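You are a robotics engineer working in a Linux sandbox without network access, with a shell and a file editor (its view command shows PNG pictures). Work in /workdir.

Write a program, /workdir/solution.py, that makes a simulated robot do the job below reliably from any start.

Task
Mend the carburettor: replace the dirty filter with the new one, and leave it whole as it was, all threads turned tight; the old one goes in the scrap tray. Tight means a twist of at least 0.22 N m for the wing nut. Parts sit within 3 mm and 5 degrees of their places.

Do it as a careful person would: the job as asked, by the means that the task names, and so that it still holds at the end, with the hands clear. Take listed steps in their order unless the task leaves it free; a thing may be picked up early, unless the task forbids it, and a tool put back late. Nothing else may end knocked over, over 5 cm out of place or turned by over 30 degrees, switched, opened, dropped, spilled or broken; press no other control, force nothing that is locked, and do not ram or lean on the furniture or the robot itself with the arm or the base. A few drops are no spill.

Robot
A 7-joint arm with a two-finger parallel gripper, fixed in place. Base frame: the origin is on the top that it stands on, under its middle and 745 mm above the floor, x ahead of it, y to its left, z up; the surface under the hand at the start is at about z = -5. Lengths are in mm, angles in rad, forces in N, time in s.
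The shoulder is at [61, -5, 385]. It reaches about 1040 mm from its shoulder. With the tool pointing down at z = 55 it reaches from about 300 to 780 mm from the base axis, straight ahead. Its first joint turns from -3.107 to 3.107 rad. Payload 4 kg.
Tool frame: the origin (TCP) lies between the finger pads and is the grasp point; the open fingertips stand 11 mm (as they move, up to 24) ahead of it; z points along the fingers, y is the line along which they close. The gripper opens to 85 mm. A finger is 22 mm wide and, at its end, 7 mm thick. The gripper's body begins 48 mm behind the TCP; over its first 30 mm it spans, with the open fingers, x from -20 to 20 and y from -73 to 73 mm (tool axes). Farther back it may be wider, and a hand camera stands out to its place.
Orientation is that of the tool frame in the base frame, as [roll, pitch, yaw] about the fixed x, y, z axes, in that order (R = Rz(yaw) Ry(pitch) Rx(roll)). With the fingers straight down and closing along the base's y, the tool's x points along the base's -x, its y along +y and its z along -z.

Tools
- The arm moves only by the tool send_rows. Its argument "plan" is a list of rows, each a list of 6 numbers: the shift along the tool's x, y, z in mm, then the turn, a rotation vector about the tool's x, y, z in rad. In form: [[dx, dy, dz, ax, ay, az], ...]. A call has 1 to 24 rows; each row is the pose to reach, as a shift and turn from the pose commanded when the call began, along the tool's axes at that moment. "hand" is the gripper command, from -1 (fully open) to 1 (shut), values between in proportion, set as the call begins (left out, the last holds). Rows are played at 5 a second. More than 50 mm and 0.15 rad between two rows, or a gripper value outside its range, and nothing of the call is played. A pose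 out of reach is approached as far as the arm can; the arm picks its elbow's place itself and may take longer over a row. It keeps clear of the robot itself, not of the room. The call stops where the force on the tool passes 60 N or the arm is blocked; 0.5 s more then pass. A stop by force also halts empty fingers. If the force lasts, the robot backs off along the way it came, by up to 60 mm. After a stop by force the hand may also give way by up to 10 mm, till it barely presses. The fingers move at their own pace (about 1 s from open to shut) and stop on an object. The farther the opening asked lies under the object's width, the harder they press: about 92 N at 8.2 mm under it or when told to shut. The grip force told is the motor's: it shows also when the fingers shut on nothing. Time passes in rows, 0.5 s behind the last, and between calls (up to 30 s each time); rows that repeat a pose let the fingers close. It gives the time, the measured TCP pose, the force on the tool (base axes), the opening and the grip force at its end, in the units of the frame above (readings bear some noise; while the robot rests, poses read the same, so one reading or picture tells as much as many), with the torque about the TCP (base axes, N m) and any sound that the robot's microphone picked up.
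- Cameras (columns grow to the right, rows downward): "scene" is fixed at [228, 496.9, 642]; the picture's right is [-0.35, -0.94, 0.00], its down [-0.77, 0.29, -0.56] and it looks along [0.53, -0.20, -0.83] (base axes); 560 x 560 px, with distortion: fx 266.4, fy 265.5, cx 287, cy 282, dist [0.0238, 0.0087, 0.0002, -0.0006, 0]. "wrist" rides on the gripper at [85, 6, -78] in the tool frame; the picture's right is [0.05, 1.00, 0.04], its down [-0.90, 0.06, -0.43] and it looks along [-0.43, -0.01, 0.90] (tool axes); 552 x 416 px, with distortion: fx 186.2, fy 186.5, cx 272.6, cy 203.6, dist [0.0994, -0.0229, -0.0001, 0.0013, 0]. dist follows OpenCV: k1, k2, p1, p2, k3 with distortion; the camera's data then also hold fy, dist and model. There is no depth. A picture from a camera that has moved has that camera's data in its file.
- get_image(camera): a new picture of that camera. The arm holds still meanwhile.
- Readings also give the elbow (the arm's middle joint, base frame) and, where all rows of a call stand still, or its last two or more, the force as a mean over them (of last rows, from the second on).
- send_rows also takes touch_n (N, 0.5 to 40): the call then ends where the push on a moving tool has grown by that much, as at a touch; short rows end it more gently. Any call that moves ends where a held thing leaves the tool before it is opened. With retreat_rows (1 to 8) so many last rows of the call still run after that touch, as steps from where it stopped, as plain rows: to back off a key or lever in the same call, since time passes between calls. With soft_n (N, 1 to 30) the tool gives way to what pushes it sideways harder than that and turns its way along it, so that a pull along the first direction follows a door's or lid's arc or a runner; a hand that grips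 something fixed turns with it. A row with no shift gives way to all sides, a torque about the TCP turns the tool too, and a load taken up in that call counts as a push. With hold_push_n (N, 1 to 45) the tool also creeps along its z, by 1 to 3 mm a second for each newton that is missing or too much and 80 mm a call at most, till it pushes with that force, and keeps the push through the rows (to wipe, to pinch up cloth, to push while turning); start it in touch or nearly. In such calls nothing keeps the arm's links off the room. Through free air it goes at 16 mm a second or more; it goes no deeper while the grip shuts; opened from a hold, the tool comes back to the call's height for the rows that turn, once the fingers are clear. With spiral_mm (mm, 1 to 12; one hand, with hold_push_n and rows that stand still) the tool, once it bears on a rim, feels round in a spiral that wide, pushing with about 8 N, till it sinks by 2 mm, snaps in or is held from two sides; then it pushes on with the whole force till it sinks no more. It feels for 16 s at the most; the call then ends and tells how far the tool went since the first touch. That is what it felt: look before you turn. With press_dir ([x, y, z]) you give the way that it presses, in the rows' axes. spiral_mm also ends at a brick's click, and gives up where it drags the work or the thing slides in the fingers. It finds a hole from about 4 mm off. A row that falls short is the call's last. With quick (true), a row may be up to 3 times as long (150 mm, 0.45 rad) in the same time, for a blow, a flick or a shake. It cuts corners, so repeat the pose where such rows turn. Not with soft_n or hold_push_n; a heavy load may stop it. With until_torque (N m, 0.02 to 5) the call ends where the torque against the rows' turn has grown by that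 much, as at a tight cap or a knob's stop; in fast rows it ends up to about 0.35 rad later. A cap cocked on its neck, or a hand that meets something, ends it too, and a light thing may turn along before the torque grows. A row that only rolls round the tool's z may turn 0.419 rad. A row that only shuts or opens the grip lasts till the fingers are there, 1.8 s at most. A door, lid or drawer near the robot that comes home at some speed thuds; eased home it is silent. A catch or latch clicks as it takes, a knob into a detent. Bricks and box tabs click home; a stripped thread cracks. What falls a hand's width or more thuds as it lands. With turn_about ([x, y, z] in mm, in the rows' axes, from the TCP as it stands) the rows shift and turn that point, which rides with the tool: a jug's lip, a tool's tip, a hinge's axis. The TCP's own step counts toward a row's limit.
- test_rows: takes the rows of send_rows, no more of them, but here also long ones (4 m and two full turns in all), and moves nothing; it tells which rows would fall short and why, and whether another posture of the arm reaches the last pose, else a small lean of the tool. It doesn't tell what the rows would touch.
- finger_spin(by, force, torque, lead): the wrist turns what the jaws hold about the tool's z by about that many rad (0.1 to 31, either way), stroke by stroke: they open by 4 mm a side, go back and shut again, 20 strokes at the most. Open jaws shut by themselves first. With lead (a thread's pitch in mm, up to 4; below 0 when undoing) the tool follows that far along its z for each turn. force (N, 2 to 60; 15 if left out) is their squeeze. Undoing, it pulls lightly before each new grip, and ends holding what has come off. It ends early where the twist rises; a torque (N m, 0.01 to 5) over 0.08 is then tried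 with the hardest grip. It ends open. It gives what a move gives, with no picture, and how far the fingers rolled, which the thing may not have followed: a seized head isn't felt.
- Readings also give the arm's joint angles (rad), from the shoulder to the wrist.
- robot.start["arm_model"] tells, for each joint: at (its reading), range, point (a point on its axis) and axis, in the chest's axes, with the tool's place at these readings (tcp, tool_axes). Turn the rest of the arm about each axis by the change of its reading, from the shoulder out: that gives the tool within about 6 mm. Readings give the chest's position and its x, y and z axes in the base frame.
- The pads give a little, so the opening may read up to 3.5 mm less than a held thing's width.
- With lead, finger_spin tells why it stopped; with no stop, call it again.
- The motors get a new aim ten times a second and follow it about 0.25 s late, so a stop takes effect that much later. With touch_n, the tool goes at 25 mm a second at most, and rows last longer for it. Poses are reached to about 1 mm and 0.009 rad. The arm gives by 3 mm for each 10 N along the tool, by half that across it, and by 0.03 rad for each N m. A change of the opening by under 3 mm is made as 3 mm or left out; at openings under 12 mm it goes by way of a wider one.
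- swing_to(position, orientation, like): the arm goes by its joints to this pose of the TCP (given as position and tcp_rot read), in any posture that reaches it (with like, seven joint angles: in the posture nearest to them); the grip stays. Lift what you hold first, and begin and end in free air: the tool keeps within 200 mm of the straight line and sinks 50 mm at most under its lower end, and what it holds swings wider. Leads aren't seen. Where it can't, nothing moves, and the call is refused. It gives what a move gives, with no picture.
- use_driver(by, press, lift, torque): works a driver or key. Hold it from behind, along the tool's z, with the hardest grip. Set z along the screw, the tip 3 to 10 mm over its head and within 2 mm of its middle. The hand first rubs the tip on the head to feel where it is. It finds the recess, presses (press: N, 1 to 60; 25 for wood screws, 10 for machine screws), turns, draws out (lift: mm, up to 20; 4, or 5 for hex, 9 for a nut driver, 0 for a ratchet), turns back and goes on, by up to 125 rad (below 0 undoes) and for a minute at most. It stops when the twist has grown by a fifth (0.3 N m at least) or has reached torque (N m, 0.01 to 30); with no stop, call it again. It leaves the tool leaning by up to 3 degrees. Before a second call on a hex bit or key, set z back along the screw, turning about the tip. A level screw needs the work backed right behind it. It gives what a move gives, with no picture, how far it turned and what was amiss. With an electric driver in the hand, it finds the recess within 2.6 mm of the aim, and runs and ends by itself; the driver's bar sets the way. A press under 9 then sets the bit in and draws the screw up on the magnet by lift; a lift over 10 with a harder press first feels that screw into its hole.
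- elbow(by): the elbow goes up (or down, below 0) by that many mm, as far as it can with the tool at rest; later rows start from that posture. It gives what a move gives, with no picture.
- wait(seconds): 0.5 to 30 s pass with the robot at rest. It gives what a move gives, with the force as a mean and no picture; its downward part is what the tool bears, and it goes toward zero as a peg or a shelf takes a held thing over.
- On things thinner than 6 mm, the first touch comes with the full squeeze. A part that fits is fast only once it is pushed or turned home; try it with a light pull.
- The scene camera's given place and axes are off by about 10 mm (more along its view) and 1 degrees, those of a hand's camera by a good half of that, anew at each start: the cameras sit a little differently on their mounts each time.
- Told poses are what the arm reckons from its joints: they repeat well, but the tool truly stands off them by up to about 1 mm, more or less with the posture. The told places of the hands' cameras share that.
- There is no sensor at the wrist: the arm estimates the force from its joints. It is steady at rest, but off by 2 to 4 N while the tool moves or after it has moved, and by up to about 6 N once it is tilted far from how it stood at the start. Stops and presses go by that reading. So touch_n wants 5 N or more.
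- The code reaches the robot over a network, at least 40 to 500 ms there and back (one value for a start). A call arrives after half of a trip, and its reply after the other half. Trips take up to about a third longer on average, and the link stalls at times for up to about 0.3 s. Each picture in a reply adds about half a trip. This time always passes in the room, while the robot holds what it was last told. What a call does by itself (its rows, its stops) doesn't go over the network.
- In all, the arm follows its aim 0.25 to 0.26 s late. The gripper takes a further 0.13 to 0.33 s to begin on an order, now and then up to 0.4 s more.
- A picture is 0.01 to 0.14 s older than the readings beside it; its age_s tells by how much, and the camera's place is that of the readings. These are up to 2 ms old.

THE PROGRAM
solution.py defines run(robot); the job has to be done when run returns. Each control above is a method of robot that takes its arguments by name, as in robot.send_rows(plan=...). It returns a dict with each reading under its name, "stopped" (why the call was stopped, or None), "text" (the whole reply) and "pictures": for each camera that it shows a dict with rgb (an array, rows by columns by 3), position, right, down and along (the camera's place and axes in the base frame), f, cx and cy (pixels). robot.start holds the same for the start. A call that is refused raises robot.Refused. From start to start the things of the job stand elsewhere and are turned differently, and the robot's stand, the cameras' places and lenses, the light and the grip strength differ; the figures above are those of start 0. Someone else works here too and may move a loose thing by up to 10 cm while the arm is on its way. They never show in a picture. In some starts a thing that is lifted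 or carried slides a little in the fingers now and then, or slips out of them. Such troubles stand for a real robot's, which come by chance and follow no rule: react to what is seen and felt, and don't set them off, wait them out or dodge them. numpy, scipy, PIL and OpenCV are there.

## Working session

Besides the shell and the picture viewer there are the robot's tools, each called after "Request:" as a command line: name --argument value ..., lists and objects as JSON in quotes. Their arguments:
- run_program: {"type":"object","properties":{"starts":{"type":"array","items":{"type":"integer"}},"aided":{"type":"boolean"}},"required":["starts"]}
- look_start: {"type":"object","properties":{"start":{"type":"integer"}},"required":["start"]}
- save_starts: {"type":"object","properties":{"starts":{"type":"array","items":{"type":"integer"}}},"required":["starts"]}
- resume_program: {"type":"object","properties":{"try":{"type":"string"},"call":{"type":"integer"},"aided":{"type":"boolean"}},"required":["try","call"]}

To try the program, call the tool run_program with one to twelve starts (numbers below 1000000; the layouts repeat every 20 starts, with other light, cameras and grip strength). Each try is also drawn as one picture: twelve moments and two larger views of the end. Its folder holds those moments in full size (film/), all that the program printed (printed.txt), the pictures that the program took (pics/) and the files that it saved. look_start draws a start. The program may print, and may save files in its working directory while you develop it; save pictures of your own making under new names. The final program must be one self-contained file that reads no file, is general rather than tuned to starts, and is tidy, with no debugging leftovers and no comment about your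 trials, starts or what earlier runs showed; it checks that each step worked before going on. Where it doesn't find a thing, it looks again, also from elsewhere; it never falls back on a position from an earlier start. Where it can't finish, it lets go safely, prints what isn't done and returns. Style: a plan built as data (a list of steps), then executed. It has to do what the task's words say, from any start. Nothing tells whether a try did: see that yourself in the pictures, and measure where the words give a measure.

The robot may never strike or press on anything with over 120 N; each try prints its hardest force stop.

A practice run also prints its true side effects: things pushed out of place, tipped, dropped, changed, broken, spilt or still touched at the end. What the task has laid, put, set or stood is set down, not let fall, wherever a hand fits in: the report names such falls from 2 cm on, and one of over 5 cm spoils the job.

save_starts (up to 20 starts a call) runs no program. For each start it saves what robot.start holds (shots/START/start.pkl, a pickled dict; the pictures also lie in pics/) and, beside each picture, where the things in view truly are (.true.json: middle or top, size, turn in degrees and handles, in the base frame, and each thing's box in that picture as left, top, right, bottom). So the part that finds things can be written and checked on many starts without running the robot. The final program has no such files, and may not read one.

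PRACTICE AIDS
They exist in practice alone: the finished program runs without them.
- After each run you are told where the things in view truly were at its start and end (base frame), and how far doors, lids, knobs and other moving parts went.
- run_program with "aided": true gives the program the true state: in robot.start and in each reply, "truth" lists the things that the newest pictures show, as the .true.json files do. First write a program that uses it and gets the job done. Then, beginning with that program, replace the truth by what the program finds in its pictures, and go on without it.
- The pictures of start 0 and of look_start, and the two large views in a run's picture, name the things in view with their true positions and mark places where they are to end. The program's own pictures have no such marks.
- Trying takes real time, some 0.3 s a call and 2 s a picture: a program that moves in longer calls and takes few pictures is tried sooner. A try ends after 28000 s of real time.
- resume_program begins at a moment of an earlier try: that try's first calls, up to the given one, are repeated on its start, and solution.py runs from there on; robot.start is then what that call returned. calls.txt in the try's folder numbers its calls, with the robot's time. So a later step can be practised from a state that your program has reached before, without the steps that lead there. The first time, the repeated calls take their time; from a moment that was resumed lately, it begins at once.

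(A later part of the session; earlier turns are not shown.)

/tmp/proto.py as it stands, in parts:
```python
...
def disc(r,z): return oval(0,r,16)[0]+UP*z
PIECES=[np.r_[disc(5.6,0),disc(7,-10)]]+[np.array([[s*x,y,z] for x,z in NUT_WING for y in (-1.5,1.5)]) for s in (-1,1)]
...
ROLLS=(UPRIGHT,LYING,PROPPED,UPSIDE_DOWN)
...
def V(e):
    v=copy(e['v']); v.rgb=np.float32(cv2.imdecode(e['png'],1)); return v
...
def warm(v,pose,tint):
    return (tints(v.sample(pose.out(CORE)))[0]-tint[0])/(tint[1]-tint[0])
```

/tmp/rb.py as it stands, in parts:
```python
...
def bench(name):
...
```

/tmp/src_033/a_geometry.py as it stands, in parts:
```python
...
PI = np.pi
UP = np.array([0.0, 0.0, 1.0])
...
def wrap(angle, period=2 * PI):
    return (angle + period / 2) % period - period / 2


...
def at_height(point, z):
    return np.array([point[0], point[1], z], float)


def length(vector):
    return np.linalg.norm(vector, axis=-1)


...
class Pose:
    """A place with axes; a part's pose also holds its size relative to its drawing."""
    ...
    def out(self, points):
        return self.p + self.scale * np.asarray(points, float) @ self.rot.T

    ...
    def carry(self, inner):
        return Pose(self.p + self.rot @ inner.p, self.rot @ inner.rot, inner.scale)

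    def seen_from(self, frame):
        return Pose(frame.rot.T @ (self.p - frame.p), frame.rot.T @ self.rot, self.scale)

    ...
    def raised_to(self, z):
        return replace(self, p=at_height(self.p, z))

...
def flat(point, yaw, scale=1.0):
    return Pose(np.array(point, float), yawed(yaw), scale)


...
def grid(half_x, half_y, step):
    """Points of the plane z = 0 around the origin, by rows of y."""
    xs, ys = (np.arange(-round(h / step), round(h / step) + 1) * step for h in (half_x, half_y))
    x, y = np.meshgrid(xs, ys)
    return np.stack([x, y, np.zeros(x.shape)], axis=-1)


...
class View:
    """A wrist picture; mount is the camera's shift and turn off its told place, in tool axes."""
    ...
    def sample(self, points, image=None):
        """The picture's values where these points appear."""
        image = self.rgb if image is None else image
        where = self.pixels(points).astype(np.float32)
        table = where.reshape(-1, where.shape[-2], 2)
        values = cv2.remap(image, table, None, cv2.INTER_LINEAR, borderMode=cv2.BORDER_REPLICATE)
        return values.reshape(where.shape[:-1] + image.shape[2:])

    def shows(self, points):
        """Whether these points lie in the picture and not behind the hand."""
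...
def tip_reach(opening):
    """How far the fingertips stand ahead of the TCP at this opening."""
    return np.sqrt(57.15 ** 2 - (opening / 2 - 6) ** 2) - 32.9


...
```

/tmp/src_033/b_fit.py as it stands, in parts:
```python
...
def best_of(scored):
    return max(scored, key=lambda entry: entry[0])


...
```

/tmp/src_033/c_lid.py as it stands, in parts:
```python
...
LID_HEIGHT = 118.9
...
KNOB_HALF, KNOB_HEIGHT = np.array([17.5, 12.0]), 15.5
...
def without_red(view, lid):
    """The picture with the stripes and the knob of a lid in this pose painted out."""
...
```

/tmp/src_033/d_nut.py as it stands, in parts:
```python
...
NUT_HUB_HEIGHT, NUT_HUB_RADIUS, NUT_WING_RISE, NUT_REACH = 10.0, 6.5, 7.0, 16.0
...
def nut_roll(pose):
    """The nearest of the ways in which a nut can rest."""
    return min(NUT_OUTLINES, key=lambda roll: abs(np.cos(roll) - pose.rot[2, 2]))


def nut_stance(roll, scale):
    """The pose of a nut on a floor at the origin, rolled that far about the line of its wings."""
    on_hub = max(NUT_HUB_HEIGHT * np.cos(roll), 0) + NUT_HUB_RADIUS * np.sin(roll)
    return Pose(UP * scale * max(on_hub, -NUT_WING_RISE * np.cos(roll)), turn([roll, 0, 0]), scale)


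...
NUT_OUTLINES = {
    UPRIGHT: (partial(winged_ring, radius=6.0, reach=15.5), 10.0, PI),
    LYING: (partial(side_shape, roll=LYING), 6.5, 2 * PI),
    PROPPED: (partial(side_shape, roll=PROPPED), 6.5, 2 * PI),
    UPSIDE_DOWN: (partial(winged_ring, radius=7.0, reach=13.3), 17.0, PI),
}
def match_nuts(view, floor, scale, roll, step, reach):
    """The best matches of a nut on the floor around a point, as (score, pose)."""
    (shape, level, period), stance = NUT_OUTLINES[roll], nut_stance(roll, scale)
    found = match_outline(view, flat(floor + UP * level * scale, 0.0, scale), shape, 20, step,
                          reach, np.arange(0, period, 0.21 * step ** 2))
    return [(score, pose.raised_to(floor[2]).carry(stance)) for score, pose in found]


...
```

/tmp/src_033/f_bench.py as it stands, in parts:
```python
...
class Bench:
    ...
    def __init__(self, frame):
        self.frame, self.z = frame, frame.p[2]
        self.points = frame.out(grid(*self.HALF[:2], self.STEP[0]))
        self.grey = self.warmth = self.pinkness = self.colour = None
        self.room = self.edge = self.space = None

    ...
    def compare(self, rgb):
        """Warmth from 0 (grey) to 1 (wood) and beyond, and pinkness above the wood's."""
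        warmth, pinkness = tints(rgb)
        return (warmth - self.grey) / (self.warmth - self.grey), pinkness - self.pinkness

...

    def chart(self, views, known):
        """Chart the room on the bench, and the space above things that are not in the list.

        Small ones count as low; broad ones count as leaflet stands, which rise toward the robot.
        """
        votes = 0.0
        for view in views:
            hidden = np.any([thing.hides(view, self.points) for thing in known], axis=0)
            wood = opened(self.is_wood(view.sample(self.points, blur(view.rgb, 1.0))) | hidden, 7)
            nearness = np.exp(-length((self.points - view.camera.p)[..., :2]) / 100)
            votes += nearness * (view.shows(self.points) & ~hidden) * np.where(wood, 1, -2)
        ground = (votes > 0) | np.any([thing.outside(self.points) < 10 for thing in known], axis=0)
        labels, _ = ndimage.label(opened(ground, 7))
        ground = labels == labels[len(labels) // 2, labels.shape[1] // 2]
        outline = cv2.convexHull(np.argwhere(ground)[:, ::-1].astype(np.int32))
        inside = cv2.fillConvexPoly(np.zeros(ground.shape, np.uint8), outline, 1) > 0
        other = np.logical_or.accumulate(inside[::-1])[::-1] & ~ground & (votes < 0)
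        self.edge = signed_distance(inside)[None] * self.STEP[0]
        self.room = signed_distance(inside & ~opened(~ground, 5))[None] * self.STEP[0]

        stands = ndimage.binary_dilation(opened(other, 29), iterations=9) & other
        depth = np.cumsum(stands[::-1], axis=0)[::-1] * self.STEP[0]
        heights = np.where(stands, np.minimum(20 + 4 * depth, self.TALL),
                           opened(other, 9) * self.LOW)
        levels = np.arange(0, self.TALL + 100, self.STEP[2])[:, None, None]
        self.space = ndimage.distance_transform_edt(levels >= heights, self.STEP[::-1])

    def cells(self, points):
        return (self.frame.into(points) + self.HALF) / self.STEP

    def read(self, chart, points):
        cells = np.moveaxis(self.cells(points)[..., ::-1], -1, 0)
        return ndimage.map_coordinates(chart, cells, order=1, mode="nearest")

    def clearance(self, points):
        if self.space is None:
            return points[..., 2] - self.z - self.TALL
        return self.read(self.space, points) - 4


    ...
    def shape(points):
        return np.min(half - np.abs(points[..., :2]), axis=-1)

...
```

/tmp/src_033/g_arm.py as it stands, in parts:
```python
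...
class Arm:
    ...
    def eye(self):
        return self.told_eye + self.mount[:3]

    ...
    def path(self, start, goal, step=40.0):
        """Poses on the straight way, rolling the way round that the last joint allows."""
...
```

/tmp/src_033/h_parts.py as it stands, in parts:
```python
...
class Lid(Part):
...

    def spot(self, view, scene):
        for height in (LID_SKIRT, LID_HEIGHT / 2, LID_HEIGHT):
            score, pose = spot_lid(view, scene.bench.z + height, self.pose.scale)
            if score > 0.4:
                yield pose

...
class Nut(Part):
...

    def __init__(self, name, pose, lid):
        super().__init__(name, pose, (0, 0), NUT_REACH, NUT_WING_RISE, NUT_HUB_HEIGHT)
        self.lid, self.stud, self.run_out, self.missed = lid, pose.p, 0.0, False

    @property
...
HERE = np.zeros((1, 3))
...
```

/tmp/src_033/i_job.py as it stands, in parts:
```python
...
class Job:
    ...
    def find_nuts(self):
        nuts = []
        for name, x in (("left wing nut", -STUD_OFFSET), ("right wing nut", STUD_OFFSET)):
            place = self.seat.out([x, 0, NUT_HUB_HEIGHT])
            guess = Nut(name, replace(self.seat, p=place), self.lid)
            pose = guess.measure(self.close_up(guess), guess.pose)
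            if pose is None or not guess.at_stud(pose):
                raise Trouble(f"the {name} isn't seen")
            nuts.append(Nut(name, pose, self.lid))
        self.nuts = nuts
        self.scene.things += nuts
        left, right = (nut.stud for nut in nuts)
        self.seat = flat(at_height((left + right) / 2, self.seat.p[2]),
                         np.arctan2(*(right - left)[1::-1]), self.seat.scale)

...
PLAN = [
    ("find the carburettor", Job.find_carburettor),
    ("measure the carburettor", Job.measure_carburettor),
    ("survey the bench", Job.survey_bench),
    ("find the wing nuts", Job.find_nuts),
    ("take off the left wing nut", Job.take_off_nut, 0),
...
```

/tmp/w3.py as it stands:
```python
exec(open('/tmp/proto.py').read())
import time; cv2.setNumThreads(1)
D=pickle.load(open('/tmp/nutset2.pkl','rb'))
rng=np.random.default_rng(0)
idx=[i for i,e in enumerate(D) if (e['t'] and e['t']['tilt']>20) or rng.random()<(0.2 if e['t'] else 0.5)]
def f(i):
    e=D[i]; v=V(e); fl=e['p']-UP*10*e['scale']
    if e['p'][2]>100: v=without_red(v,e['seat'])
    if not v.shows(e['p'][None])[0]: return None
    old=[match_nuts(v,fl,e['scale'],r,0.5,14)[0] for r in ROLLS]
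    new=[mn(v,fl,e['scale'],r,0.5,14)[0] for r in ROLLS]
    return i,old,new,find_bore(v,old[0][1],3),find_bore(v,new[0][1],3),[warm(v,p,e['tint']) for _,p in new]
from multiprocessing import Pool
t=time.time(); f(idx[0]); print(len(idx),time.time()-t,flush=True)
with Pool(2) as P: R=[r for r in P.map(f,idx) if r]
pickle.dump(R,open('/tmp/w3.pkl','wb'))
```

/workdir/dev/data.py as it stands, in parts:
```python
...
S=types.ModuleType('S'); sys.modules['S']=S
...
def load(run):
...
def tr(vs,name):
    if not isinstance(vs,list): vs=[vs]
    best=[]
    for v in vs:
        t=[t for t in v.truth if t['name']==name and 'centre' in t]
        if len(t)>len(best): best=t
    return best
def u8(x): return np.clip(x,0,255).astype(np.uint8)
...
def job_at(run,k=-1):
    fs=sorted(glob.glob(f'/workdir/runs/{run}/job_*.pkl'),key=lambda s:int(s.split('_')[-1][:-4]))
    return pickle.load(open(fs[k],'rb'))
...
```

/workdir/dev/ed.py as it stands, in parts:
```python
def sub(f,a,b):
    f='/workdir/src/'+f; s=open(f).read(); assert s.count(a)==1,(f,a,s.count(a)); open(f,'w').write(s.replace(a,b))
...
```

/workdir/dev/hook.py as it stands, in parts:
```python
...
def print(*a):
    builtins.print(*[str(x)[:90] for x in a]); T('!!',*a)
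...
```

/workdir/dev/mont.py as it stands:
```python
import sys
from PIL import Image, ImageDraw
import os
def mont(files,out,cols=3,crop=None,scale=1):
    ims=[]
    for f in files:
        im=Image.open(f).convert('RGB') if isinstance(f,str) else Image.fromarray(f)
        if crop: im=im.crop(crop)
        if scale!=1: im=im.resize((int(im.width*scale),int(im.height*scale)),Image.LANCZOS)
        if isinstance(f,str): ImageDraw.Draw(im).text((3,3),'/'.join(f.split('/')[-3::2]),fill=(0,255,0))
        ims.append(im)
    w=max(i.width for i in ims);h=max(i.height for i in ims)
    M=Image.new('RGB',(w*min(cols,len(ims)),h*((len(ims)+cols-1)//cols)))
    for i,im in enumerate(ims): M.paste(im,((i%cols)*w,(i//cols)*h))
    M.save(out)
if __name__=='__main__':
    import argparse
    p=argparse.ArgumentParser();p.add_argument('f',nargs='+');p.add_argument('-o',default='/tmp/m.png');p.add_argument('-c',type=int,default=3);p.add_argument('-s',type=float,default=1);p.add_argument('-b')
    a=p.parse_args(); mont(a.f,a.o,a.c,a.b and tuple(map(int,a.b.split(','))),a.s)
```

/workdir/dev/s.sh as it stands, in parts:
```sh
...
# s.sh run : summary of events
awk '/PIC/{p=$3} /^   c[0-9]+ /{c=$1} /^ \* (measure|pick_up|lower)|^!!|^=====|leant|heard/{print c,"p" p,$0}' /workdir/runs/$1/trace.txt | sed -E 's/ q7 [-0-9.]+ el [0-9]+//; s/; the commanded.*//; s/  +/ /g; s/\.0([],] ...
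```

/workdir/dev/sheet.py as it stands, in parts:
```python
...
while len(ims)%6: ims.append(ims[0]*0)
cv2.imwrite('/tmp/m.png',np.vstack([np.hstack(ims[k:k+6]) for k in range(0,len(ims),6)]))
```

```bash
cd /workdir && cat > /tmp/w4.py <<'E'
exec(open('/tmp/proto.py').read())
D=pickle.load(open('/tmp/nutset2.pkl','rb')); R=pickle.load(open('/tmp/w3.pkl','rb'))
from collections import defaultdict
G=defaultdict(list)
for i,old,new,b0,b1,w in R:
    e=D[i]; t=e['t']; k=None if t is None else int(np.argmin([abs(np.degrees(r)-t['tilt']) for r in ROLLS]))
    key=(bool(e['stud']),bool(e['p'][2]>100),str(k))
    so=np.array([s for s,_ in old]); sn=np.array([s for s,_ in new])
    if k is None: G[key].append([so.max(),sn.max(),0,0,np.percentile(w[sn.argmax()],75),0,0,i])
    else:
        d=length((old[k][1].p-new[k][1].p)[:2]); ye=[abs(wrap(np.arctan2(p.rot[1,0],p.rot[0,0])-np.radians(t['yaw']),PI)) for p in (old[k][1],new[k][1])]
        G[key].append([so[k],sn[k],so[k]-np.delete(so,k).max(),sn[k]-np.delete(sn,k).max(),np.percentile(w[k],75),*ye,i])
for k,v in sorted(G.items()):
    v=np.array(v); print(k,len(v))
    for n,c in zip(('old','new','mold','mnew','warm','yawold','yawnew'),v.T):
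        if c.any(): print('   ',n,np.percentile(c,[0,3,10,50,90,97,100]))
E
python3 /tmp/w4.py
```

```text
(False, False, '0') 63
    old [0.55 0.59 0.61 0.67 0.71 0.73 0.74]
    new [0.5  0.51 0.52 0.57 0.6  0.63 0.64]
    mold [0.01 0.07 0.1  0.2  0.25 0.27 0.29]
    mnew [-0.09 -0.06 -0.02 -0.01  0.    0.01  0.02]
    warm [-0.2  -0.18 -0.15 -0.03  0.07  0.1   0.15]
    yawold [0.   0.   0.   0.01 0.03 0.04 0.1 ]
    yawnew [0.   0.   0.   0.01 0.03 0.04 0.06]
(False, False, '1') 36
    old [0.55 0.56 0.59 0.67 0.74 0.76 0.77]
    new [0.51 0.53 0.56 0.66 0.72 0.75 0.75]
    mold [0.05 0.09 0.1  0.16 0.22 0.23 0.26]
    mnew [-0.03 -0.    0.05  0.14  0.19  0.2   0.22]
    warm [-0.35 -0.32 -0.27 -0.12  0.06  0.14  0.28]
    yawold [0.   0.   0.01 0.03 0.08 0.08 0.08]
    yawnew [0.   0.   0.01 0.03 0.05 0.08 0.08]
(False, False, '2') 12
    old [0.53 0.53 0.54 0.57 0.58 0.59 0.6 ]
    new [0.44 0.44 0.44 0.49 0.56 0.62 0.65]
    mold [0.03 0.05 0.1  0.14 0.15 0.15 0.15]
    mnew [0.03 0.03 0.03 0.06 0.09 0.11 0.12]
    warm [0.   0.02 0.07 0.17 0.22 0.25 0.27]
    yawold [0.02 0.02 0.02 0.02 0.03 0.03 0.03]
    yawnew [0.02 0.02 0.02 0.02 0.03 0.03 0.03]
(False, False, '3') 32
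    old [0.64 0.65 0.66 0.68 0.71 0.72 0.74]
    new [0.47 0.48 0.49 0.54 0.58 0.58 0.6 ]
    mold [0.2  0.2  0.21 0.27 0.31 0.32 0.34]
    mnew [-0.08 -0.08 -0.07  0.08  0.11  0.13  0.17]
    warm [-0.14 -0.14 -0.13 -0.01  0.14  0.17  0.19]
    yawold [0.   0.01 0.01 0.01 0.15 0.15 0.17]
    yawnew [0.   0.01 0.01 0.01 0.06 0.06 0.06]
(False, False, 'None') 184
    old [0.02 0.04 0.14 0.31 0.46 0.5  0.73]
    new [0.02 0.04 0.1  0.27 0.46 0.5  0.71]
    warm [-1.85 -0.28 -0.06  0.79  4.04  6.71 12.52]
(False, True, '0') 5
    old [0.32 0.33 0.35 0.41 0.47 0.5  0.51]
    new [0.35 0.35 0.36 0.43 0.48 0.51 0.52]
    mold [0.04 0.04 0.04 0.06 0.12 0.12 0.12]
    mnew [0.   0.01 0.01 0.07 0.11 0.13 0.13]
    warm [-0.38 -0.38 -0.37 -0.35 -0.22 -0.18 -0.16]
    yawold [0.02 0.03 0.06 0.18 0.26 0.27 0.28]
    yawnew [0.02 0.02 0.02 0.02 0.03 0.03 0.04]
(False, True, '1') 31
    old [0.31 0.32 0.33 0.43 0.5  0.53 0.56]
    new [0.34 0.35 0.36 0.47 0.54 0.57 0.62]
    mold [-0.06 -0.06 -0.04  0.05  0.16  0.18  0.19]
    mnew [-0.01 -0.01 -0.    0.15  0.19  0.22  0.23]
    warm [-0.19 -0.19 -0.19 -0.16 -0.05 -0.04 -0.02]
    yawold [0.02 0.03 0.06 0.1  1.04 1.04 1.09]
    yawnew [0.01 0.02 0.03 0.08 0.1  0.63 0.98]
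(False, True, 'None') 49
    old [0.07 0.15 0.19 0.25 0.39 0.46 0.51]
    new [0.08 0.14 0.18 0.23 0.42 0.52 0.53]
    warm [-0.45 -0.35 -0.27 -0.13  0.04  0.76  2.19]
(True, True, '0') 79
    old [0.41 0.42 0.46 0.62 0.69 0.71 0.72]
    new [0.39 0.45 0.49 0.64 0.71 0.74 0.76]
    mold [-0.02  0.01  0.03  0.08  0.12  0.13  0.16]
    mnew [-0.01 -0.    0.    0.01  0.03  0.05  0.18]
    warm [-0.37 -0.32 -0.24 -0.15  0.04  0.05  0.14]
    yawold [0.   0.   0.   0.02 0.05 0.06 0.12]
    yawnew [0.   0.   0.   0.02 0.03 0.05 0.12]
(True, True, '2') 1
    old [0.71 0.71 0.71 0.71 0.71 0.71 0.71]
    new [0.67 0.67 0.67 0.67 0.67 0.67 0.67]
    mold [0.04 0.04 0.04 0.04 0.04 0.04 0.04]
    mnew [0.02 0.02 0.02 0.02 0.02 0.02 0.02]
    warm [-0.21 -0.21 -0.21 -0.21 -0.21 -0.21 -0.21]
    yawold [0.05 0.05 0.05 0.05 0.05 0.05 0.05]
    yawnew [0.01 0.01 0.01 0.01 0.01 0.01 0.01]
(True, True, 'None') 24
    old [0.17 0.18 0.19 0.24 0.33 0.37 0.37]
    new [0.16 0.16 0.17 0.23 0.3  0.3  0.31]
    warm [-0.45 -0.41 -0.39 -0.18 -0.03  0.04  0.05]
```

Request:
save_starts --starts '[122,128]'

```text
shots/122: start.pkl, pics/000_scene.true.json, pics/000_wrist.true.json
shots/128: start.pkl, pics/000_scene.true.json, pics/000_wrist.true.json
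```

```bash
cd /workdir && cat > dev/replay.py <<'E'
import sys; sys.path.insert(0,'/workdir/dev')
from data import *
import json
def views_of(run,mount=np.zeros(6)):
    st=pickle.load(open('/workdir/shots/%s/start.pkl'%run.split('start')[1],'rb'))
    tool=Pose(np.array(st['position'],float),Rotation.from_euler('xyz',st['tcp_rot']).as_matrix())
    rel=tool.seen_from(View(st['pictures']['wrist'],tool,85,np.zeros(6)).told)
    fs=sorted(glob.glob(f'/workdir/runs/{run}/pics/*wrist.png'),key=lambda f:int(f.split("/")[-1].split("_")[0]))
    def get(i,mount=mount):
        p=json.load(open(fs[i][:-3]+'json')); p['rgb']=cv2.imread(fs[i])[...,::-1]
        return View(p,View(p,tool,85,np.zeros(6)).told.carry(rel),85,mount)
    return st,get
def rebuild(run,lidz,first=1):
    st,get=views_of(run)
    class Rb: start=st; Refused=Exception
    j=Job(Rb); a=j.arm; k=[first]
    def look(): k[0]+=1; return get(k[0]-1,a.mount)
    def feel(z,f=0): a.tool=a.tool.raised_to(lidz-3.3+KNOB_HEIGHT*j.seat.scale+tip_reach(14.)); return True
    a.look=look; a.feel=feel
    a.move=a.glide=a.unwind=a.set_opening=lambda *x,**y:None
    j.look_at=lambda *x,**y:look()
    for e in PLAN[:4]: e[1](j)
    for n in ('look','feel','move','glide','unwind','set_opening'): del a.__dict__[n]
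    del j.look_at; a.robot=None
    pickle.dump(j,open(f'/workdir/runs/{run}/job_0.pkl','wb'))
    print(k,j.seat.p,j.seat.scale,a.mount,j.scene.bench.z,[n.stud for n in j.nuts])
    return j
if __name__=='__main__': rebuild(sys.argv[1],float(sys.argv[2]))
E
python3 dev/replay.py 033_start122 114; python3 dev/replay.py 033_start128 122
cat > /tmp/w5.py <<'E'
exec(open('/tmp/proto.py').read())
from replay import *
for run,ks,g in (('033_start122',[89,90,91,92,93,255],[668,160]),('033_start128',[22,23,30,31,35],[454,-388])):
    j=job_at(run); _,get=views_of(run,j.arm.mount); B=j.scene.bench
    for k in ks:
        v=get(k); fl=np.r_[g,B.z]
        for f in (match_nuts,mn):
            r=[f(v,fl,j.seat.scale,r,0.5,14)[0] for r in ROLLS]; p=best_of(r)[1]
            print(k,np.array([s for s,_ in r]),p.p,np.percentile(warm(v,p,(B.grey,B.warmth)),75).round(2),end='  |  ')
        print()
E
python3 /tmp/w5.py
```

```text
[18] [616.04 223.6  110.7 ] 1.005902438431777 [-3.24 -5.22 -0.6   0.    0.01  0.  ] -8.901799929538257 [array([577.43, 267.31, 120.76]), array([654.66, 179.88, 120.76])]
[18] [620.12 -85.68 118.7 ] 1.0098979933410344 [-1.57 -1.68 -2.29  0.01  0.   -0.01] -1.3768714082489595 [array([614.76, -27.53, 128.8 ]), array([ 625.48, -143.83,  128.8 ])]
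89 [0.37 0.41 0.4  0.36] [671.52 163.02  -2.36] -0.09  |  89 [0.29 0.45 0.45 0.32] [671.52 163.52  -3.24] -0.12  |  
90 [0.3  0.44 0.47 0.31] [670.51 162.51  -3.24] -0.13  |  90 [0.24 0.59 0.49 0.31] [671.02 161.51  -2.36] -0.11  |  
91 [0.29 0.44 0.45 0.3 ] [670.51 163.02  -3.24] -0.17  |  91 [0.23 0.56 0.49 0.3 ] [671.02 162.01  -2.36] -0.12  |  
92 [0.26 0.42 0.43 0.28] [670.51 163.02  -3.24] -0.13  |  92 [0.23 0.55 0.45 0.28] [670.51 162.01  -2.36] -0.1  |  
93 [0.3  0.44 0.44 0.3 ] [670.01 163.02  -2.36] -0.1  |  93 [0.22 0.56 0.47 0.3 ] [671.02 161.51  -2.36] -0.12  |  
255 [0.3  0.52 0.51 0.29] [671.02 163.52  -2.36] -0.08  |  255 [0.25 0.66 0.6  0.3 ] [671.02 162.51  -2.36] -0.14  |  
22 [0.5  0.4  0.39 0.36] [ 454.5  -390.02    8.72] 0.16  |  22 [0.71 0.42 0.34 0.33] [ 453.5  -390.52    8.72] 0.13  |  
23 [0.49 0.3  0.39 0.39] [ 454.   -388.      8.72] 0.11  |  23 [0.59 0.3  0.33 0.36] [ 454.5  -388.      8.72] 0.11  |  
30 [0.48 0.44 0.41 0.41] [ 454.   -390.52    8.72] 0.18  |  30 [0.82 0.47 0.3  0.33] [ 453.5  -390.52    8.72] 0.18  |  
31 [0.06 0.14 0.16 0.02] [ 439.86 -377.9     4.31] 0.16  |  31 [0.16 0.25 0.2  0.13] [ 443.4  -377.4     5.19] 0.13  |  
35 [0.33 0.31 0.3  0.27] [ 460.06 -397.59    8.72] 0.19  |  35 [0.32 0.28 0.27 0.27] [ 454.   -388.      8.72] 0.19  |  
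```

```bash
cd /workdir && cat >> /tmp/proto.py <<'E'
def shadow(points,corners,eye):
    sides=ConvexHull((corners-np.outer(corners[:,2]/eye[2],eye))[:,:2]).equations
    return -np.tensordot(sides,points+UP,(1,-1)).max(axis=0)
def nut_shape(points,eye,pose):
    solid=np.max([shadow(points,pose.out(p),eye) for p in PIECES],axis=0)
    facing=pose.rot[:,2]@eye/length(eye)
    if abs(facing)<0.35: return solid
    r,b,z=(5.8,3.0,0) if facing>0 else (7.0,3.4,-10)
    face,bore=(shadow(points,pose.out(disc(x,z)),eye) for x in (r,b))
    return np.dstack([solid,np.minimum(face,-bore)])
E
sed -i 's/(0.2 if e\[.t.\] else 0.5)/(0.2 if e["t"] else 0.4)/' /tmp/w3.py; python3 /tmp/w5.py | cut -d'|' -f2; OMP_NUM_THREADS=1 OPENBLAS_NUM_THREADS=1 python3 /tmp/w3.py && python3 /tmp/w4.py | grep -v "yaw\|warm"
```

```text
  89 [0.32 0.42 0.45 0.38] [671.52 163.52  -3.24] -0.12  
  90 [0.23 0.53 0.49 0.27] [671.02 161.51  -2.36] -0.11  
  91 [0.21 0.49 0.49 0.27] [670.01 163.52  -3.24] -0.16  
  92 [0.23 0.48 0.45 0.28] [671.02 162.01  -2.36] -0.1  
  93 [0.23 0.5  0.47 0.27] [671.02 161.51  -2.36] -0.12  
  255 [0.22 0.66 0.6  0.28] [671.02 162.51  -2.36] -0.14  
  22 [0.69 0.42 0.33 0.3 ] [ 454.   -390.52    8.72] 0.15  
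  23 [0.61 0.3  0.35 0.34] [ 454.5  -388.      8.72] 0.11  
  30 [0.77 0.41 0.3  0.35] [ 453.5  -390.52    8.72] 0.18  
  31 [0.14 0.25 0.2  0.11] [ 443.4  -377.4     5.19] 0.14  
  35 [0.32 0.26 0.23 0.24] [ 454.5  -388.      8.72] 0.18  
461 1.6477687358856201
(False, False, '0') 63
    old [0.55 0.59 0.61 0.67 0.71 0.73 0.74]
    new [0.61 0.62 0.63 0.66 0.69 0.7  0.72]
    mold [0.01 0.07 0.1  0.2  0.25 0.27 0.29]
    mnew [-0.03 -0.01  0.05  0.09  0.1   0.11  0.12]
(False, False, '1') 36
    old [0.55 0.56 0.59 0.67 0.74 0.76 0.77]
    new [0.51 0.53 0.56 0.66 0.72 0.75 0.75]
    mold [0.05 0.09 0.1  0.16 0.22 0.23 0.26]
    mnew [-0.03 -0.    0.05  0.24  0.29  0.31  0.32]
(False, False, '2') 12
    old [0.53 0.53 0.54 0.57 0.58 0.59 0.6 ]
    new [0.45 0.45 0.45 0.49 0.56 0.62 0.65]
    mold [0.03 0.05 0.1  0.14 0.15 0.15 0.15]
    mnew [0.02 0.02 0.03 0.06 0.1  0.12 0.12]
(False, False, '3') 32
    old [0.64 0.65 0.66 0.68 0.71 0.72 0.74]
    new [0.51 0.53 0.54 0.59 0.62 0.63 0.63]
    mold [0.2  0.2  0.21 0.27 0.31 0.32 0.34]
    mnew [0.06 0.06 0.07 0.08 0.12 0.14 0.14]
(False, False, 'None') 143
    old [0.02 0.04 0.12 0.31 0.46 0.51 0.73]
    new [0.02 0.04 0.08 0.24 0.46 0.59 0.71]
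(False, True, '0') 5
    old [0.32 0.33 0.35 0.41 0.47 0.5  0.51]
    new [0.37 0.37 0.37 0.44 0.49 0.51 0.52]
    mold [0.04 0.04 0.04 0.06 0.12 0.12 0.12]
    mnew [0.04 0.04 0.05 0.1  0.14 0.15 0.16]
(False, True, '1') 31
    old [0.31 0.32 0.33 0.43 0.5  0.53 0.56]
    new [0.34 0.35 0.36 0.47 0.54 0.57 0.62]
    mold [-0.06 -0.06 -0.04  0.05  0.16  0.18  0.19]
    mnew [-0.01 -0.01 -0.    0.18  0.24  0.29  0.29]
(False, True, 'None') 36
    old [0.07 0.15 0.17 0.24 0.38 0.4  0.44]
    new [0.08 0.14 0.16 0.21 0.4  0.45 0.5 ]
(True, True, '0') 79
    old [0.41 0.42 0.46 0.62 0.69 0.71 0.72]
    new [0.35 0.39 0.45 0.6  0.69 0.72 0.73]
    mold [-0.02  0.01  0.03  0.08  0.12  0.13  0.16]
    mnew [-0.    0.    0.01  0.04  0.07  0.09  0.17]
(True, True, '2') 1
    old [0.71 0.71 0.71 0.71 0.71 0.71 0.71]
    new [0.68 0.68 0.68 0.68 0.68 0.68 0.68]
    mold [0.04 0.04 0.04 0.04 0.04 0.04 0.04]
    mnew [0.03 0.03 0.03 0.03 0.03 0.03 0.03]
(True, True, 'None') 21
    old [0.17 0.18 0.19 0.23 0.34 0.37 0.37]
    new [0.17 0.17 0.18 0.23 0.3  0.32 0.33]
```

```bash
cd /workdir && cat > /tmp/w6.py <<'E'
exec(open('/tmp/proto.py').read())
from replay import *
cv2.setNumThreads(1)
D=pickle.load(open('/tmp/nutset2.pkl','rb'))
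def f(i):
    e=D[i]; v=V(e); fl=e['p']-UP*10*e['scale']
    old=[match_nuts(v,fl,e['scale'],r,0.5,14)[0] for r in ROLLS]
    s,p=best_of(old)
    return i,s,p,np.percentile(warm(v,p,e['tint']),75)
from multiprocessing import Pool
with Pool(2) as P: R=P.map(f,[i for i,e in enumerate(D) if e['t'] is None and e['p'][2]<100])
R.sort(key=lambda r:-r[1]); ims=[]
print(len(R),sum(r[3]<0.45 for r in R))
for i,s,p,w in [r for r in R if r[3]<0.45][:32]:
    v=V(D[i]); im=u8(v.sample(p.p+grid(40,40,.4))).copy()
    cv2.putText(im,'%.2f r%.1f w%.2f z%d'%(s,nut_roll(p),w,p.p[2]-D[i]['bz']),(3,15),0,.5,(0,255,0),2); ims.append(im)
mont(ims,'/tmp/m.png',8)
E
OMP_NUM_THREADS=1 OPENBLAS_NUM_THREADS=1 python3 /tmp/w6.py
```

```text
396 163
```

View /tmp/m.png

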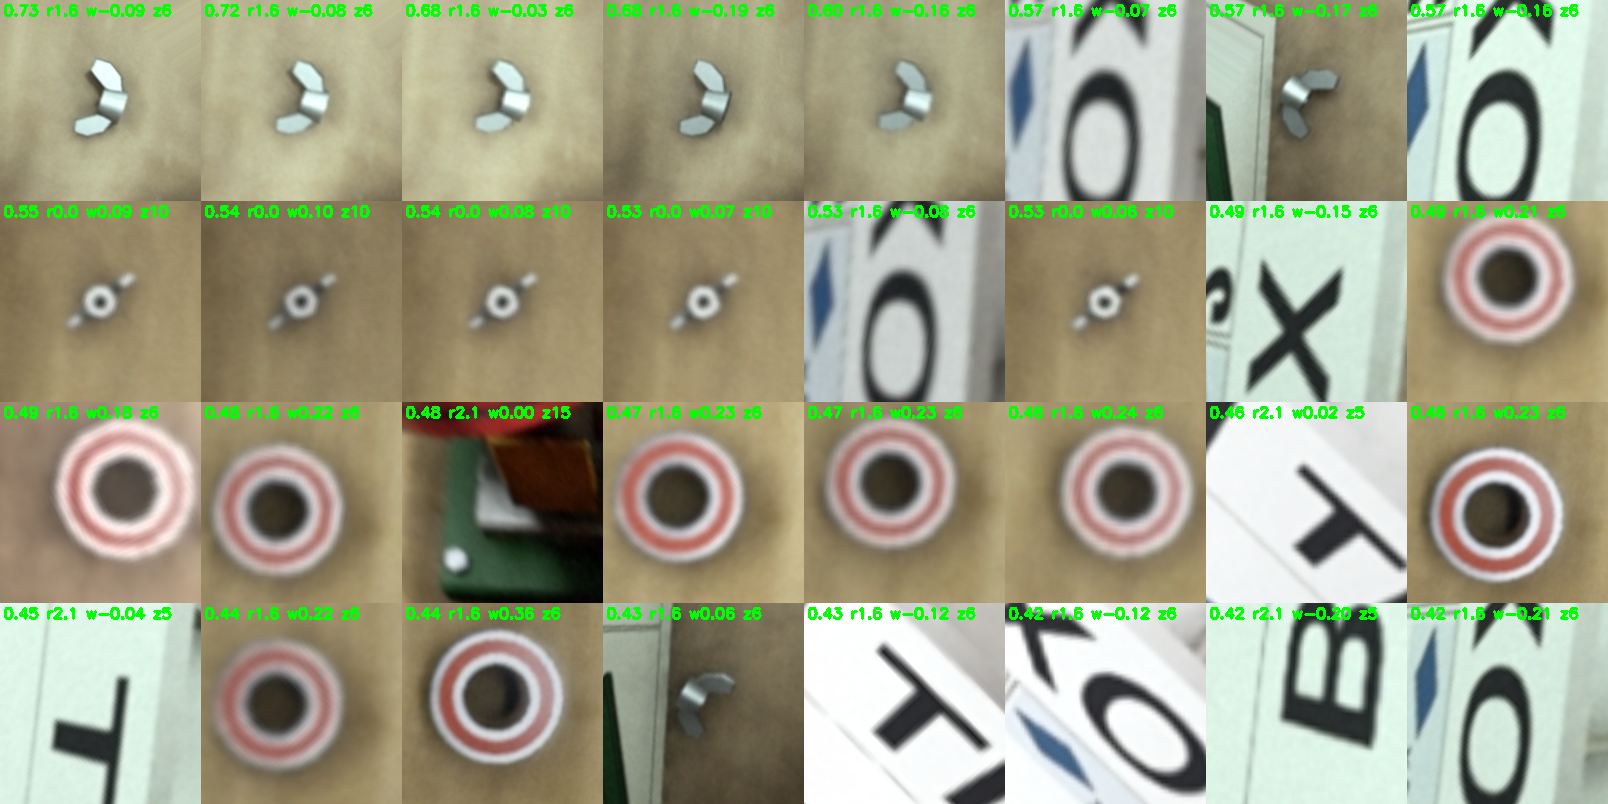

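```bash
cd /workdir && for f in $(grep -l "nut.*left the tool" runs/*/trace.txt); do echo "== $f $(grep -c 'def run' $(dirname $f)/solution.py)"; awk '/^   c[0-9]+ .* t /{a=b;b=c;c=$0} /^!!.*nut.*left the tool/{print a;print b;print c;w=1} w&&/\* measure/&&!/None d None/{print;w=0}' $f | sed -E 's/ F \[.*Mz [-0-9.]+//; s/ q7 [-0-9.]+ el [0-9]+//; s/  +/ /g' | cut -c1-170; done | head -60
```

```text
== runs/012_start10/trace.txt 3
 c202 bring_over/travel/move t 439.3 [750.9 -56.8 181.3] y24.6 t0.5 w 12.8 g 45.6
 c204 park_load/bring_over/move t 440.7 [751. -56.7 181.5] y24.6 t0.5 w 12.8 g 46.1
 c205 park_load/bring_over/move t 445.2 [751.3 -56.3 84.4] y24.6 t0.4 w 0.0 g 31.5 stopped in row 20: the held thing left the tool; the commanded pose is
== runs/014_start0/trace.txt 3
 c174 bring_over/travel/move t 391.1 [284.6 394.4 179.3] y85.7 t0.6 w 13.7 g 91.9
 c176 park_load/bring_over/move t 392.2 [284.3 393.6 179.3] y85.7 t0.6 w 13.7 g 91.6
 c177 park_load/bring_over/move t 397.5 [283.3 393.5 62.9] y85.7 t0.7 w 0.0 g 31.3 stopped in row 24: the held thing left the tool; the commanded pose is
 * measure right wing nut [288.1 391.9 161.8] y149.7 t0.3 d [ 3. -3.5 -0. ] TRUE [306.0, 385.0, 1.0] y109.0 t90 z[-10.0, 12.0]
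== runs/017_start0/trace.txt 3
 c175 bring_over/travel/move t 393.9 [454.4 177.3 172.5] y-49.5 t0.5 w 13.7 g 91.0
 c177 put_down/bring_over/move t 395.0 [454.4 177.3 172.6] y-49.5 t0.5 w 13.7 g 91.6
 c178 put_down/bring_over/move t 399.6 [455. 176.7 71.3] y-49.5 t0.5 w 0.0 g 37.6 stopped in row 21: the held thing left the tool; the commanded pose is
 * measure right wing nut [452.7 172.7 3.7] y150.4 t0.0 d [-1. -1.5 0. ] TRUE [453.0, 173.0, 3.0] y-29.0 t0 z[-5.0, 12.0]
== runs/018_start14/trace.txt 3
 c340 start_thread/pick_up/set_opening t 706.1 [ 664.8 -286.2 19.4] y-62.6 t0.1 w 13.7 g 78.3
 c341 start_thread/pick_up/feel t 708.7 [ 664.6 -286.1 37. ] y-62.6 t0.1 w 13.7 g 78.8
 c343 bring_over/rise_for/move t 711.3 [ 665. -286.2 176.7] y-62.6 t0.1 w 0.0 g 47.9 heard: thud stopped in row 9: the held thing left the tool; the commanded pose is 
 * measure left wing nut [ 663.3 -284.7 3. ] y6.0 t0.0 d [-1.8 1.5 0. ] TRUE [663.0, -284.0, 2.0] y5.0 t0 z[-7.0, 10.0]
== runs/018_start17/trace.txt 3
 c122 grip_on_stud/travel/move t 256.6 [ 536.3 -142.9 182.1] y-110.9 t0.1 w 44.4 g 0.1
 c123 unscrew/grip_on_stud/move t 259.2 [ 536.6 -143.3 147. ] y-110.8 t0.1 w 44.4 g 0.1
 c124 unscrew/stroke/roll t 261.7 [ 536.6 -143.1 147.8] y-69.9 t0.1 w 0.0 g 41.2 stopped in row 4: the held thing left the tool; the commanded pose is 
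== runs/018_start19/trace.txt 3
 c101 bring_over/travel/move t 211.0 [ 525.1 -398.4 170.1] y-15.7 t1.0 w 12.5 g 50.7
 c103 put_down/bring_over/move t 212.3 [ 525.1 -398.4 170.2] y-15.7 t1.0 w 12.5 g 50.9
 c104 put_down/bring_over/move t 213.4 [ 525.4 -398.3 154.6] y-15.7 t1.0 w 0.0 g 37.7 heard: thud stopped in row 4: the held thing left the tool; the commanded pose is 
 * measure left wing nut [ 638.1 -473.5 1.9] y147.4 t0.0 d [-3.2 3.3 0. ] TRUE [638.0, -475.0, 1.0] y-33.0 t180 z[-8.0, 9.0]
 c594 grip_on_stud/travel/move t 1109.6 [ 595.5 -175.9 177.3] y102.4 t0.3 w 44.5 g 0.1
 c595 run_down/grip_on_stud/move t 1112.2 [ 595.6 -176.3 142.7] y102.3 t0.4 w 44.5 g 0.0
 c596 run_down/stroke/roll t 1115.0 [ 595.1 -175.8 140.1] y69.0 t0.3 w 0.0 g 38.2 stopped in row 6: the held thing left the tool; the commanded pose is 
 * measure left wing nut [ 631.4 -464.3 -1.6] y27.1 t90.0 d [-2. -6.9 0. ] TRUE [631.0, -464.0, -1.0] y-153.0 t90 z[-12.0, 10.0]
 c702 transfer/pick_up/feel t 1309.1 [ 644.1 -424.2 36.6] y-143.2 t28.8 w 30.7 g 38.4
 c704 bring_over/rise_for/move t 1311.6 [ 643.5 -423.9 169. ] y-143.2 t28.8 w 30.7 g 38.7
 c706 bring_over/travel/move t 1316.2 [ 468.5 -156.5 160.7] y-105.9 t61.5 w 21.1 g 0.1 heard: thud stopped in row 19: the held thing left the tool; the commanded pose is
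 * measure left wing nut [ 408.8 -190. -1.6] y120.3 t90.0 d [1. 1. 0.] 
== runs/020_start19/trace.txt 5
 c357 start_thread/pick_up/feel t 1543.6 [ 524.9 -399.6 36.4] y-35.5 t0.1 w 13.1 g 51.1
 c359 bring_over/rise_for/move t 1546.0 [ 524.7 -399. 163.6] y-35.5 t0.1 w 13.1 g 51.0
 c361 bring_over/travel/move t 1548.1 [ 567.7 -342.4 163.9] y14.3 t0.1 w 0.0 g 40.9 heard: thud stopped in row 7: the held thing left the tool; the commanded pose is 
 * measure right wing nut [ 539.5 -350. -1.6] y-71.2 t90.0 d [-0.5 0.5 0. ] 
== runs/025_start32/trace.txt 3
 c114 put_down/bring_over/move t 237.9 [ 534.2 -391.5 168.7] y4.4 t0.3 w 12.8 g 37.1
 c115 put_down/bring_over/move t 243.3 [ 533.9 -391.7 52.5] y4.4 t0.3 w 12.8 g 36.5
 c116 put_down/bring_over/move t 245.2 [ 533.9 -391.6 28.4] y4.4 t0.3 w 4.0 g 33.2 stopped in row 6: the held thing left the tool; the commanded pose is 
 * measure left wing nut [ 547.2 -404.9 -0.4] y117.3 t0.0 d [-0.2 -2.1 0. ] TRUE [547.0, -405.0, -1.0] y117.0 t0 z[-10.0, 8.0]
== runs/032_start62/trace.txt 3
 c422 start_thread/pick_up/feel t 976.9 [762.8 -63.1 35.1] y-23.4 t0.2 w 13.6 g 47.9
 c424 bring_over/rise_for/move t 980.0 [762.1 -62.9 165.7] y-23.4 t0.2 w 13.6 g 47.7
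 c426 bring_over/travel/move t 983.5 [695.7 87. 166.5] y56.5 t0.3 w 0.0 g 36.0 heard: thud stopped in row 11: the held thing left the tool; the commanded pose is
 * measure right wing nut [705.3 62.6 0.5] y75.2 t0.0 d [-1.6 -2.1 3. ] TRUE [705.0, 63.0, 0.0] y78.0 t0 z[-9.0, 9.0]
```

```bash
cd /workdir && wc -l dev/x*.py dev/r*.py dev/quiet.py && cat dev/x4.py dev/quiet.py
```

```text
    4 dev/x1.py
   22 dev/x2.py
   27 dev/x3.py
    8 dev/x4.py
   37 dev/r1.py
   21 dev/r2.py
   28 dev/replay.py
   33 dev/resume.py
   20 dev/ringset.py
    3 dev/quiet.py
  203 total
@guarded
def run(robot):
    p=robot.start['position'] if 'position' in robot.start else robot.wait(seconds=0.5)['position']
    if p[1]>0:
        job=restore(robot,'027_start56/job_316.pkl'); job.lid.pose=flat([689,339,1.5],np.radians(-84.2),job.lid.pose.scale); go_on(job,9,10)
    else:
        job=restore(robot,'027_start58/job_185.pkl'); job.lid.pose=flat([523,-303,150],job.lid.pose.yaw,job.lid.pose.scale); go_on(job,6,7)
ATTEMPTS=6
import builtins
def print(*a,**k):
    with open('trace.txt','a') as f: builtins.print(*a,file=f,**k)
```

```bash
cd /workdir && cat > /tmp/e7.py <<'E'
import sys; sys.path.insert(0,'/workdir/dev')
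from ed import *
sub('f_bench.py','''    def chart(self, views, known):''','''    def is_grey(self, rgb):
        warmth, pinkness = self.compare(rgb)
        return (np.abs(warmth) < 0.6) & (np.abs(pinkness) < 0.3)

    def chart(self, views, known):''')
sub('f_bench.py','''    def cells(self, points):''','''    def open_around(self, point, radius):
        """Count the space around a point as free, since something was seen to lie there."""
        heights = np.arange(len(self.space))[:, None, None] * self.STEP[2] + self.z - point[2]
        distances = np.hypot(length((self.points - point)[..., :2]), heights)
        self.space = np.maximum(self.space, radius - distances)

    def cells(self, points):''')
sub('h_parts.py','''    def __init__(self, name, pose, lid):
        super().__init__(name, pose, (0, 0), NUT_REACH, NUT_WING_RISE, NUT_HUB_HEIGHT)
        self.lid, self.stud, self.run_out, self.missed = lid, pose.p, 0.0, False
''','''    def __init__(self, name, pose, lid, bench):
        super().__init__(name, pose, (0, 0), NUT_REACH, NUT_WING_RISE, NUT_HUB_HEIGHT)
        self.lid, self.bench = lid, bench
        self.stud, self.run_out, self.missed = pose.p, 0.0, False
''')
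sub('h_parts.py','''    def spot(self, view, scene):
        view, scale, found =''','''    def greyness(self, view, pose):
        """The shares of grey within its outline and in a band around that."""
        (shape, level, _), points = NUT_OUTLINES[nut_roll(pose)], grid(24, 20, 1.0)
        top = pose.p - nut_stance(nut_roll(pose), pose.scale).p + UP * level * pose.scale
        plane = flat(top, np.arctan2(*pose.rot[1::-1, 0]), pose.scale)
        grey, depth = self.bench.is_grey(view.sample(plane.out(points))), shape(points)
        return grey[depth > 0.7].mean(), grey[np.abs(depth + 6) < 2].mean()

    def spot(self, view, scene):
        view, scale, found =''')
sub('i_job.py','replace(self.seat, p=place), self.lid)','replace(self.seat, p=place), self.lid, self.scene.bench)')
sub('i_job.py','Nut(name, pose, self.lid))','Nut(name, pose, self.lid, self.scene.bench))')
E
python3 /tmp/e7.py; cat > /tmp/w7.py <<'E'
exec(open('/tmp/proto.py').read())
from replay import *
cv2.setNumThreads(1)
def cands(j,v):
    n=j.nuts[1]; n.bench=j.scene.bench; sc=j.scene; out=[]; scale=n.pose.scale
    v=without_red(v,j.lid.pose)
    for height, roll in product((0, LID_HEIGHT), NUT_OUTLINES):
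        floor = at_height(v.camera.p, sc.bench.z + height * scale)
        reach = min(0.8 * length(v.camera.p - floor), 300)
        for rank,(score, pose) in enumerate(match_nuts(v, floor, scale, roll, 1.0, reach)):
            if score<0.28: break
            step = sc.floor(at_height(pose.p, floor[2] + 15), n) - floor[2]
            if -3<step<12:
                h=sum(sc.bench.clearance(pose.p+np.arange(0,300,10)[:,None]*UP)<0)*10
                out.append([*pose.p,height,roll,rank,score,*n.greyness(v,pose),h,sc.bench.read(sc.bench.edge,pose.p+HERE)[0]])
    return np.array(out).reshape(-1,11)
_p=S.peaks; S.peaks=lambda s,a,b:_p(s,a,60)
def f(r):
    r=os.path.basename(r); out=[]
    if r[:3]=='033':
        j=job_at(r); _,get=views_of(r,j.arm.mount)
        for k,T in {'122':[(89,[[671,162,0]]),(65,[[700,60,0]])],'128':[(23,[[454,-389,8]]),(30,[[454,-389,8],[476,46,8]]),(35,[[454,-389,8]]),(25,[[476,46,8]])]}[r[-3:]]:
            out.append((r,k,np.array(T),cands(j,get(k))))
        return out
    vs=load('/workdir/runs/'+r); j=job_at(r)
    if not j.nuts or not hasattr(j.scene,'plate') or getattr(j.scene.bench,'space',None) is None: return []
    ks=[k for k,v in enumerate(vs) if v.camera.p[2]>280 and k>18 and any(t['name']=='wing nut' and t['centre'][2]<60 and length((t['centre']-v.camera.p)[:2])<230 and v.shows(np.array([t['centre']]))[0] for t in v.truth if 'centre' in t) and v.opening>80]
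    for k in ks[::3][:4]:
        out.append((r,k,np.array([t['centre'] for t in tr(vs[k],'wing nut')]),cands(j,vs[k])))
    return out
from multiprocessing import Pool
rs=[r for r in sorted(glob.glob('/workdir/runs/0[23]*_start*')) if glob.glob(r+'/job_*')]
with Pool(2) as P: R=sum(P.map(f,rs,1),[])
pickle.dump(R,open('/tmp/w7.pkl','wb')); print(len(R))
E
time OMP_NUM_THREADS=1 OPENBLAS_NUM_THREADS=1 python3 /tmp/w7.py; cat > /tmp/w8.py <<'E'
import pickle,numpy as np
np.set_printoptions(precision=2,suppress=True,linewidth=200)
R=pickle.load(open('/tmp/w7.pkl','rb')); P=[];N=[]
for r,k,T,c in R:
    if not len(c): continue
    d=np.linalg.norm(c[:,None,:3]-T,axis=-1)
    for i,t in enumerate(T):
        m=c[d[:,i]<10]
        if len(m) and t[2]<60:
            P.append(m[m[:,6].argmax()])
            if r[:3]=='033': print(r,k,P[-1])
    N.append(c[(d.min(1)>25)&(c[:,3]==0)&(c[:,6]>0.38)&(c[:,9]<120)])
P=np.array(P);N=np.vstack(N)
for n,X in (('pos',P),('neg',N)):
    print(n,len(X))
    for name,x in (('rank',X[:,5]),('score',X[:,6]),('in',X[:,7]),('out',X[:,8]),('diff',X[:,7]-X[:,8])): print('  ',name,np.percentile(x,[0,3,10,25,50,75,90,97,100]))
E
python3 /tmp/w8.py
```

```text
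131
033_start122 89 [671.1  162.98  -2.36   0.     1.57   0.     0.46   1.     0.02   0.   203.73]
033_start128 23 [ 453.1  -388.68    4.31    0.      2.09    0.      0.49    1.      1.    160.     64.98]
033_start128 30 [481.12  43.36   5.69   0.     3.14   0.     0.47   0.88   0.06   0.   250.6 ]
033_start128 35 [ 455.63 -393.46    5.19    0.      1.57    6.      0.36    1.      1.    150.     65.37]
033_start128 25 [477.55  48.1    5.69   0.     3.14   2.     0.54   0.89   0.01   0.   249.04]
pos 144
   rank [ 0.  0.  0.  0.  0.  0.  1.  2. 50.]
   score [0.29 0.44 0.48 0.53 0.56 0.59 0.62 0.66 0.68]
   in [0.   0.08 0.16 0.79 0.9  0.94 0.98 1.   1.  ]
   out [0.   0.   0.   0.01 0.03 0.06 0.14 0.35 1.  ]
   diff [-0.08 -0.04  0.02  0.67  0.85  0.91  0.96  0.99  1.  ]
neg 1688
   rank [ 0.  0.  1.  3.  7. 16. 32. 49. 59.]
   score [0.38 0.38 0.38 0.39 0.41 0.43 0.45 0.49 0.64]
   in [0.   0.   0.   0.   0.11 0.76 1.   1.   1.  ]
   out [0.   0.   0.   0.   0.29 0.6  0.89 1.   1.  ]
   diff [-0.89 -0.44 -0.28 -0.14  0.    0.06  0.38  0.53  0.89]
real	4m10.504s
user	7m55.463s
sys	0m9.943s
```

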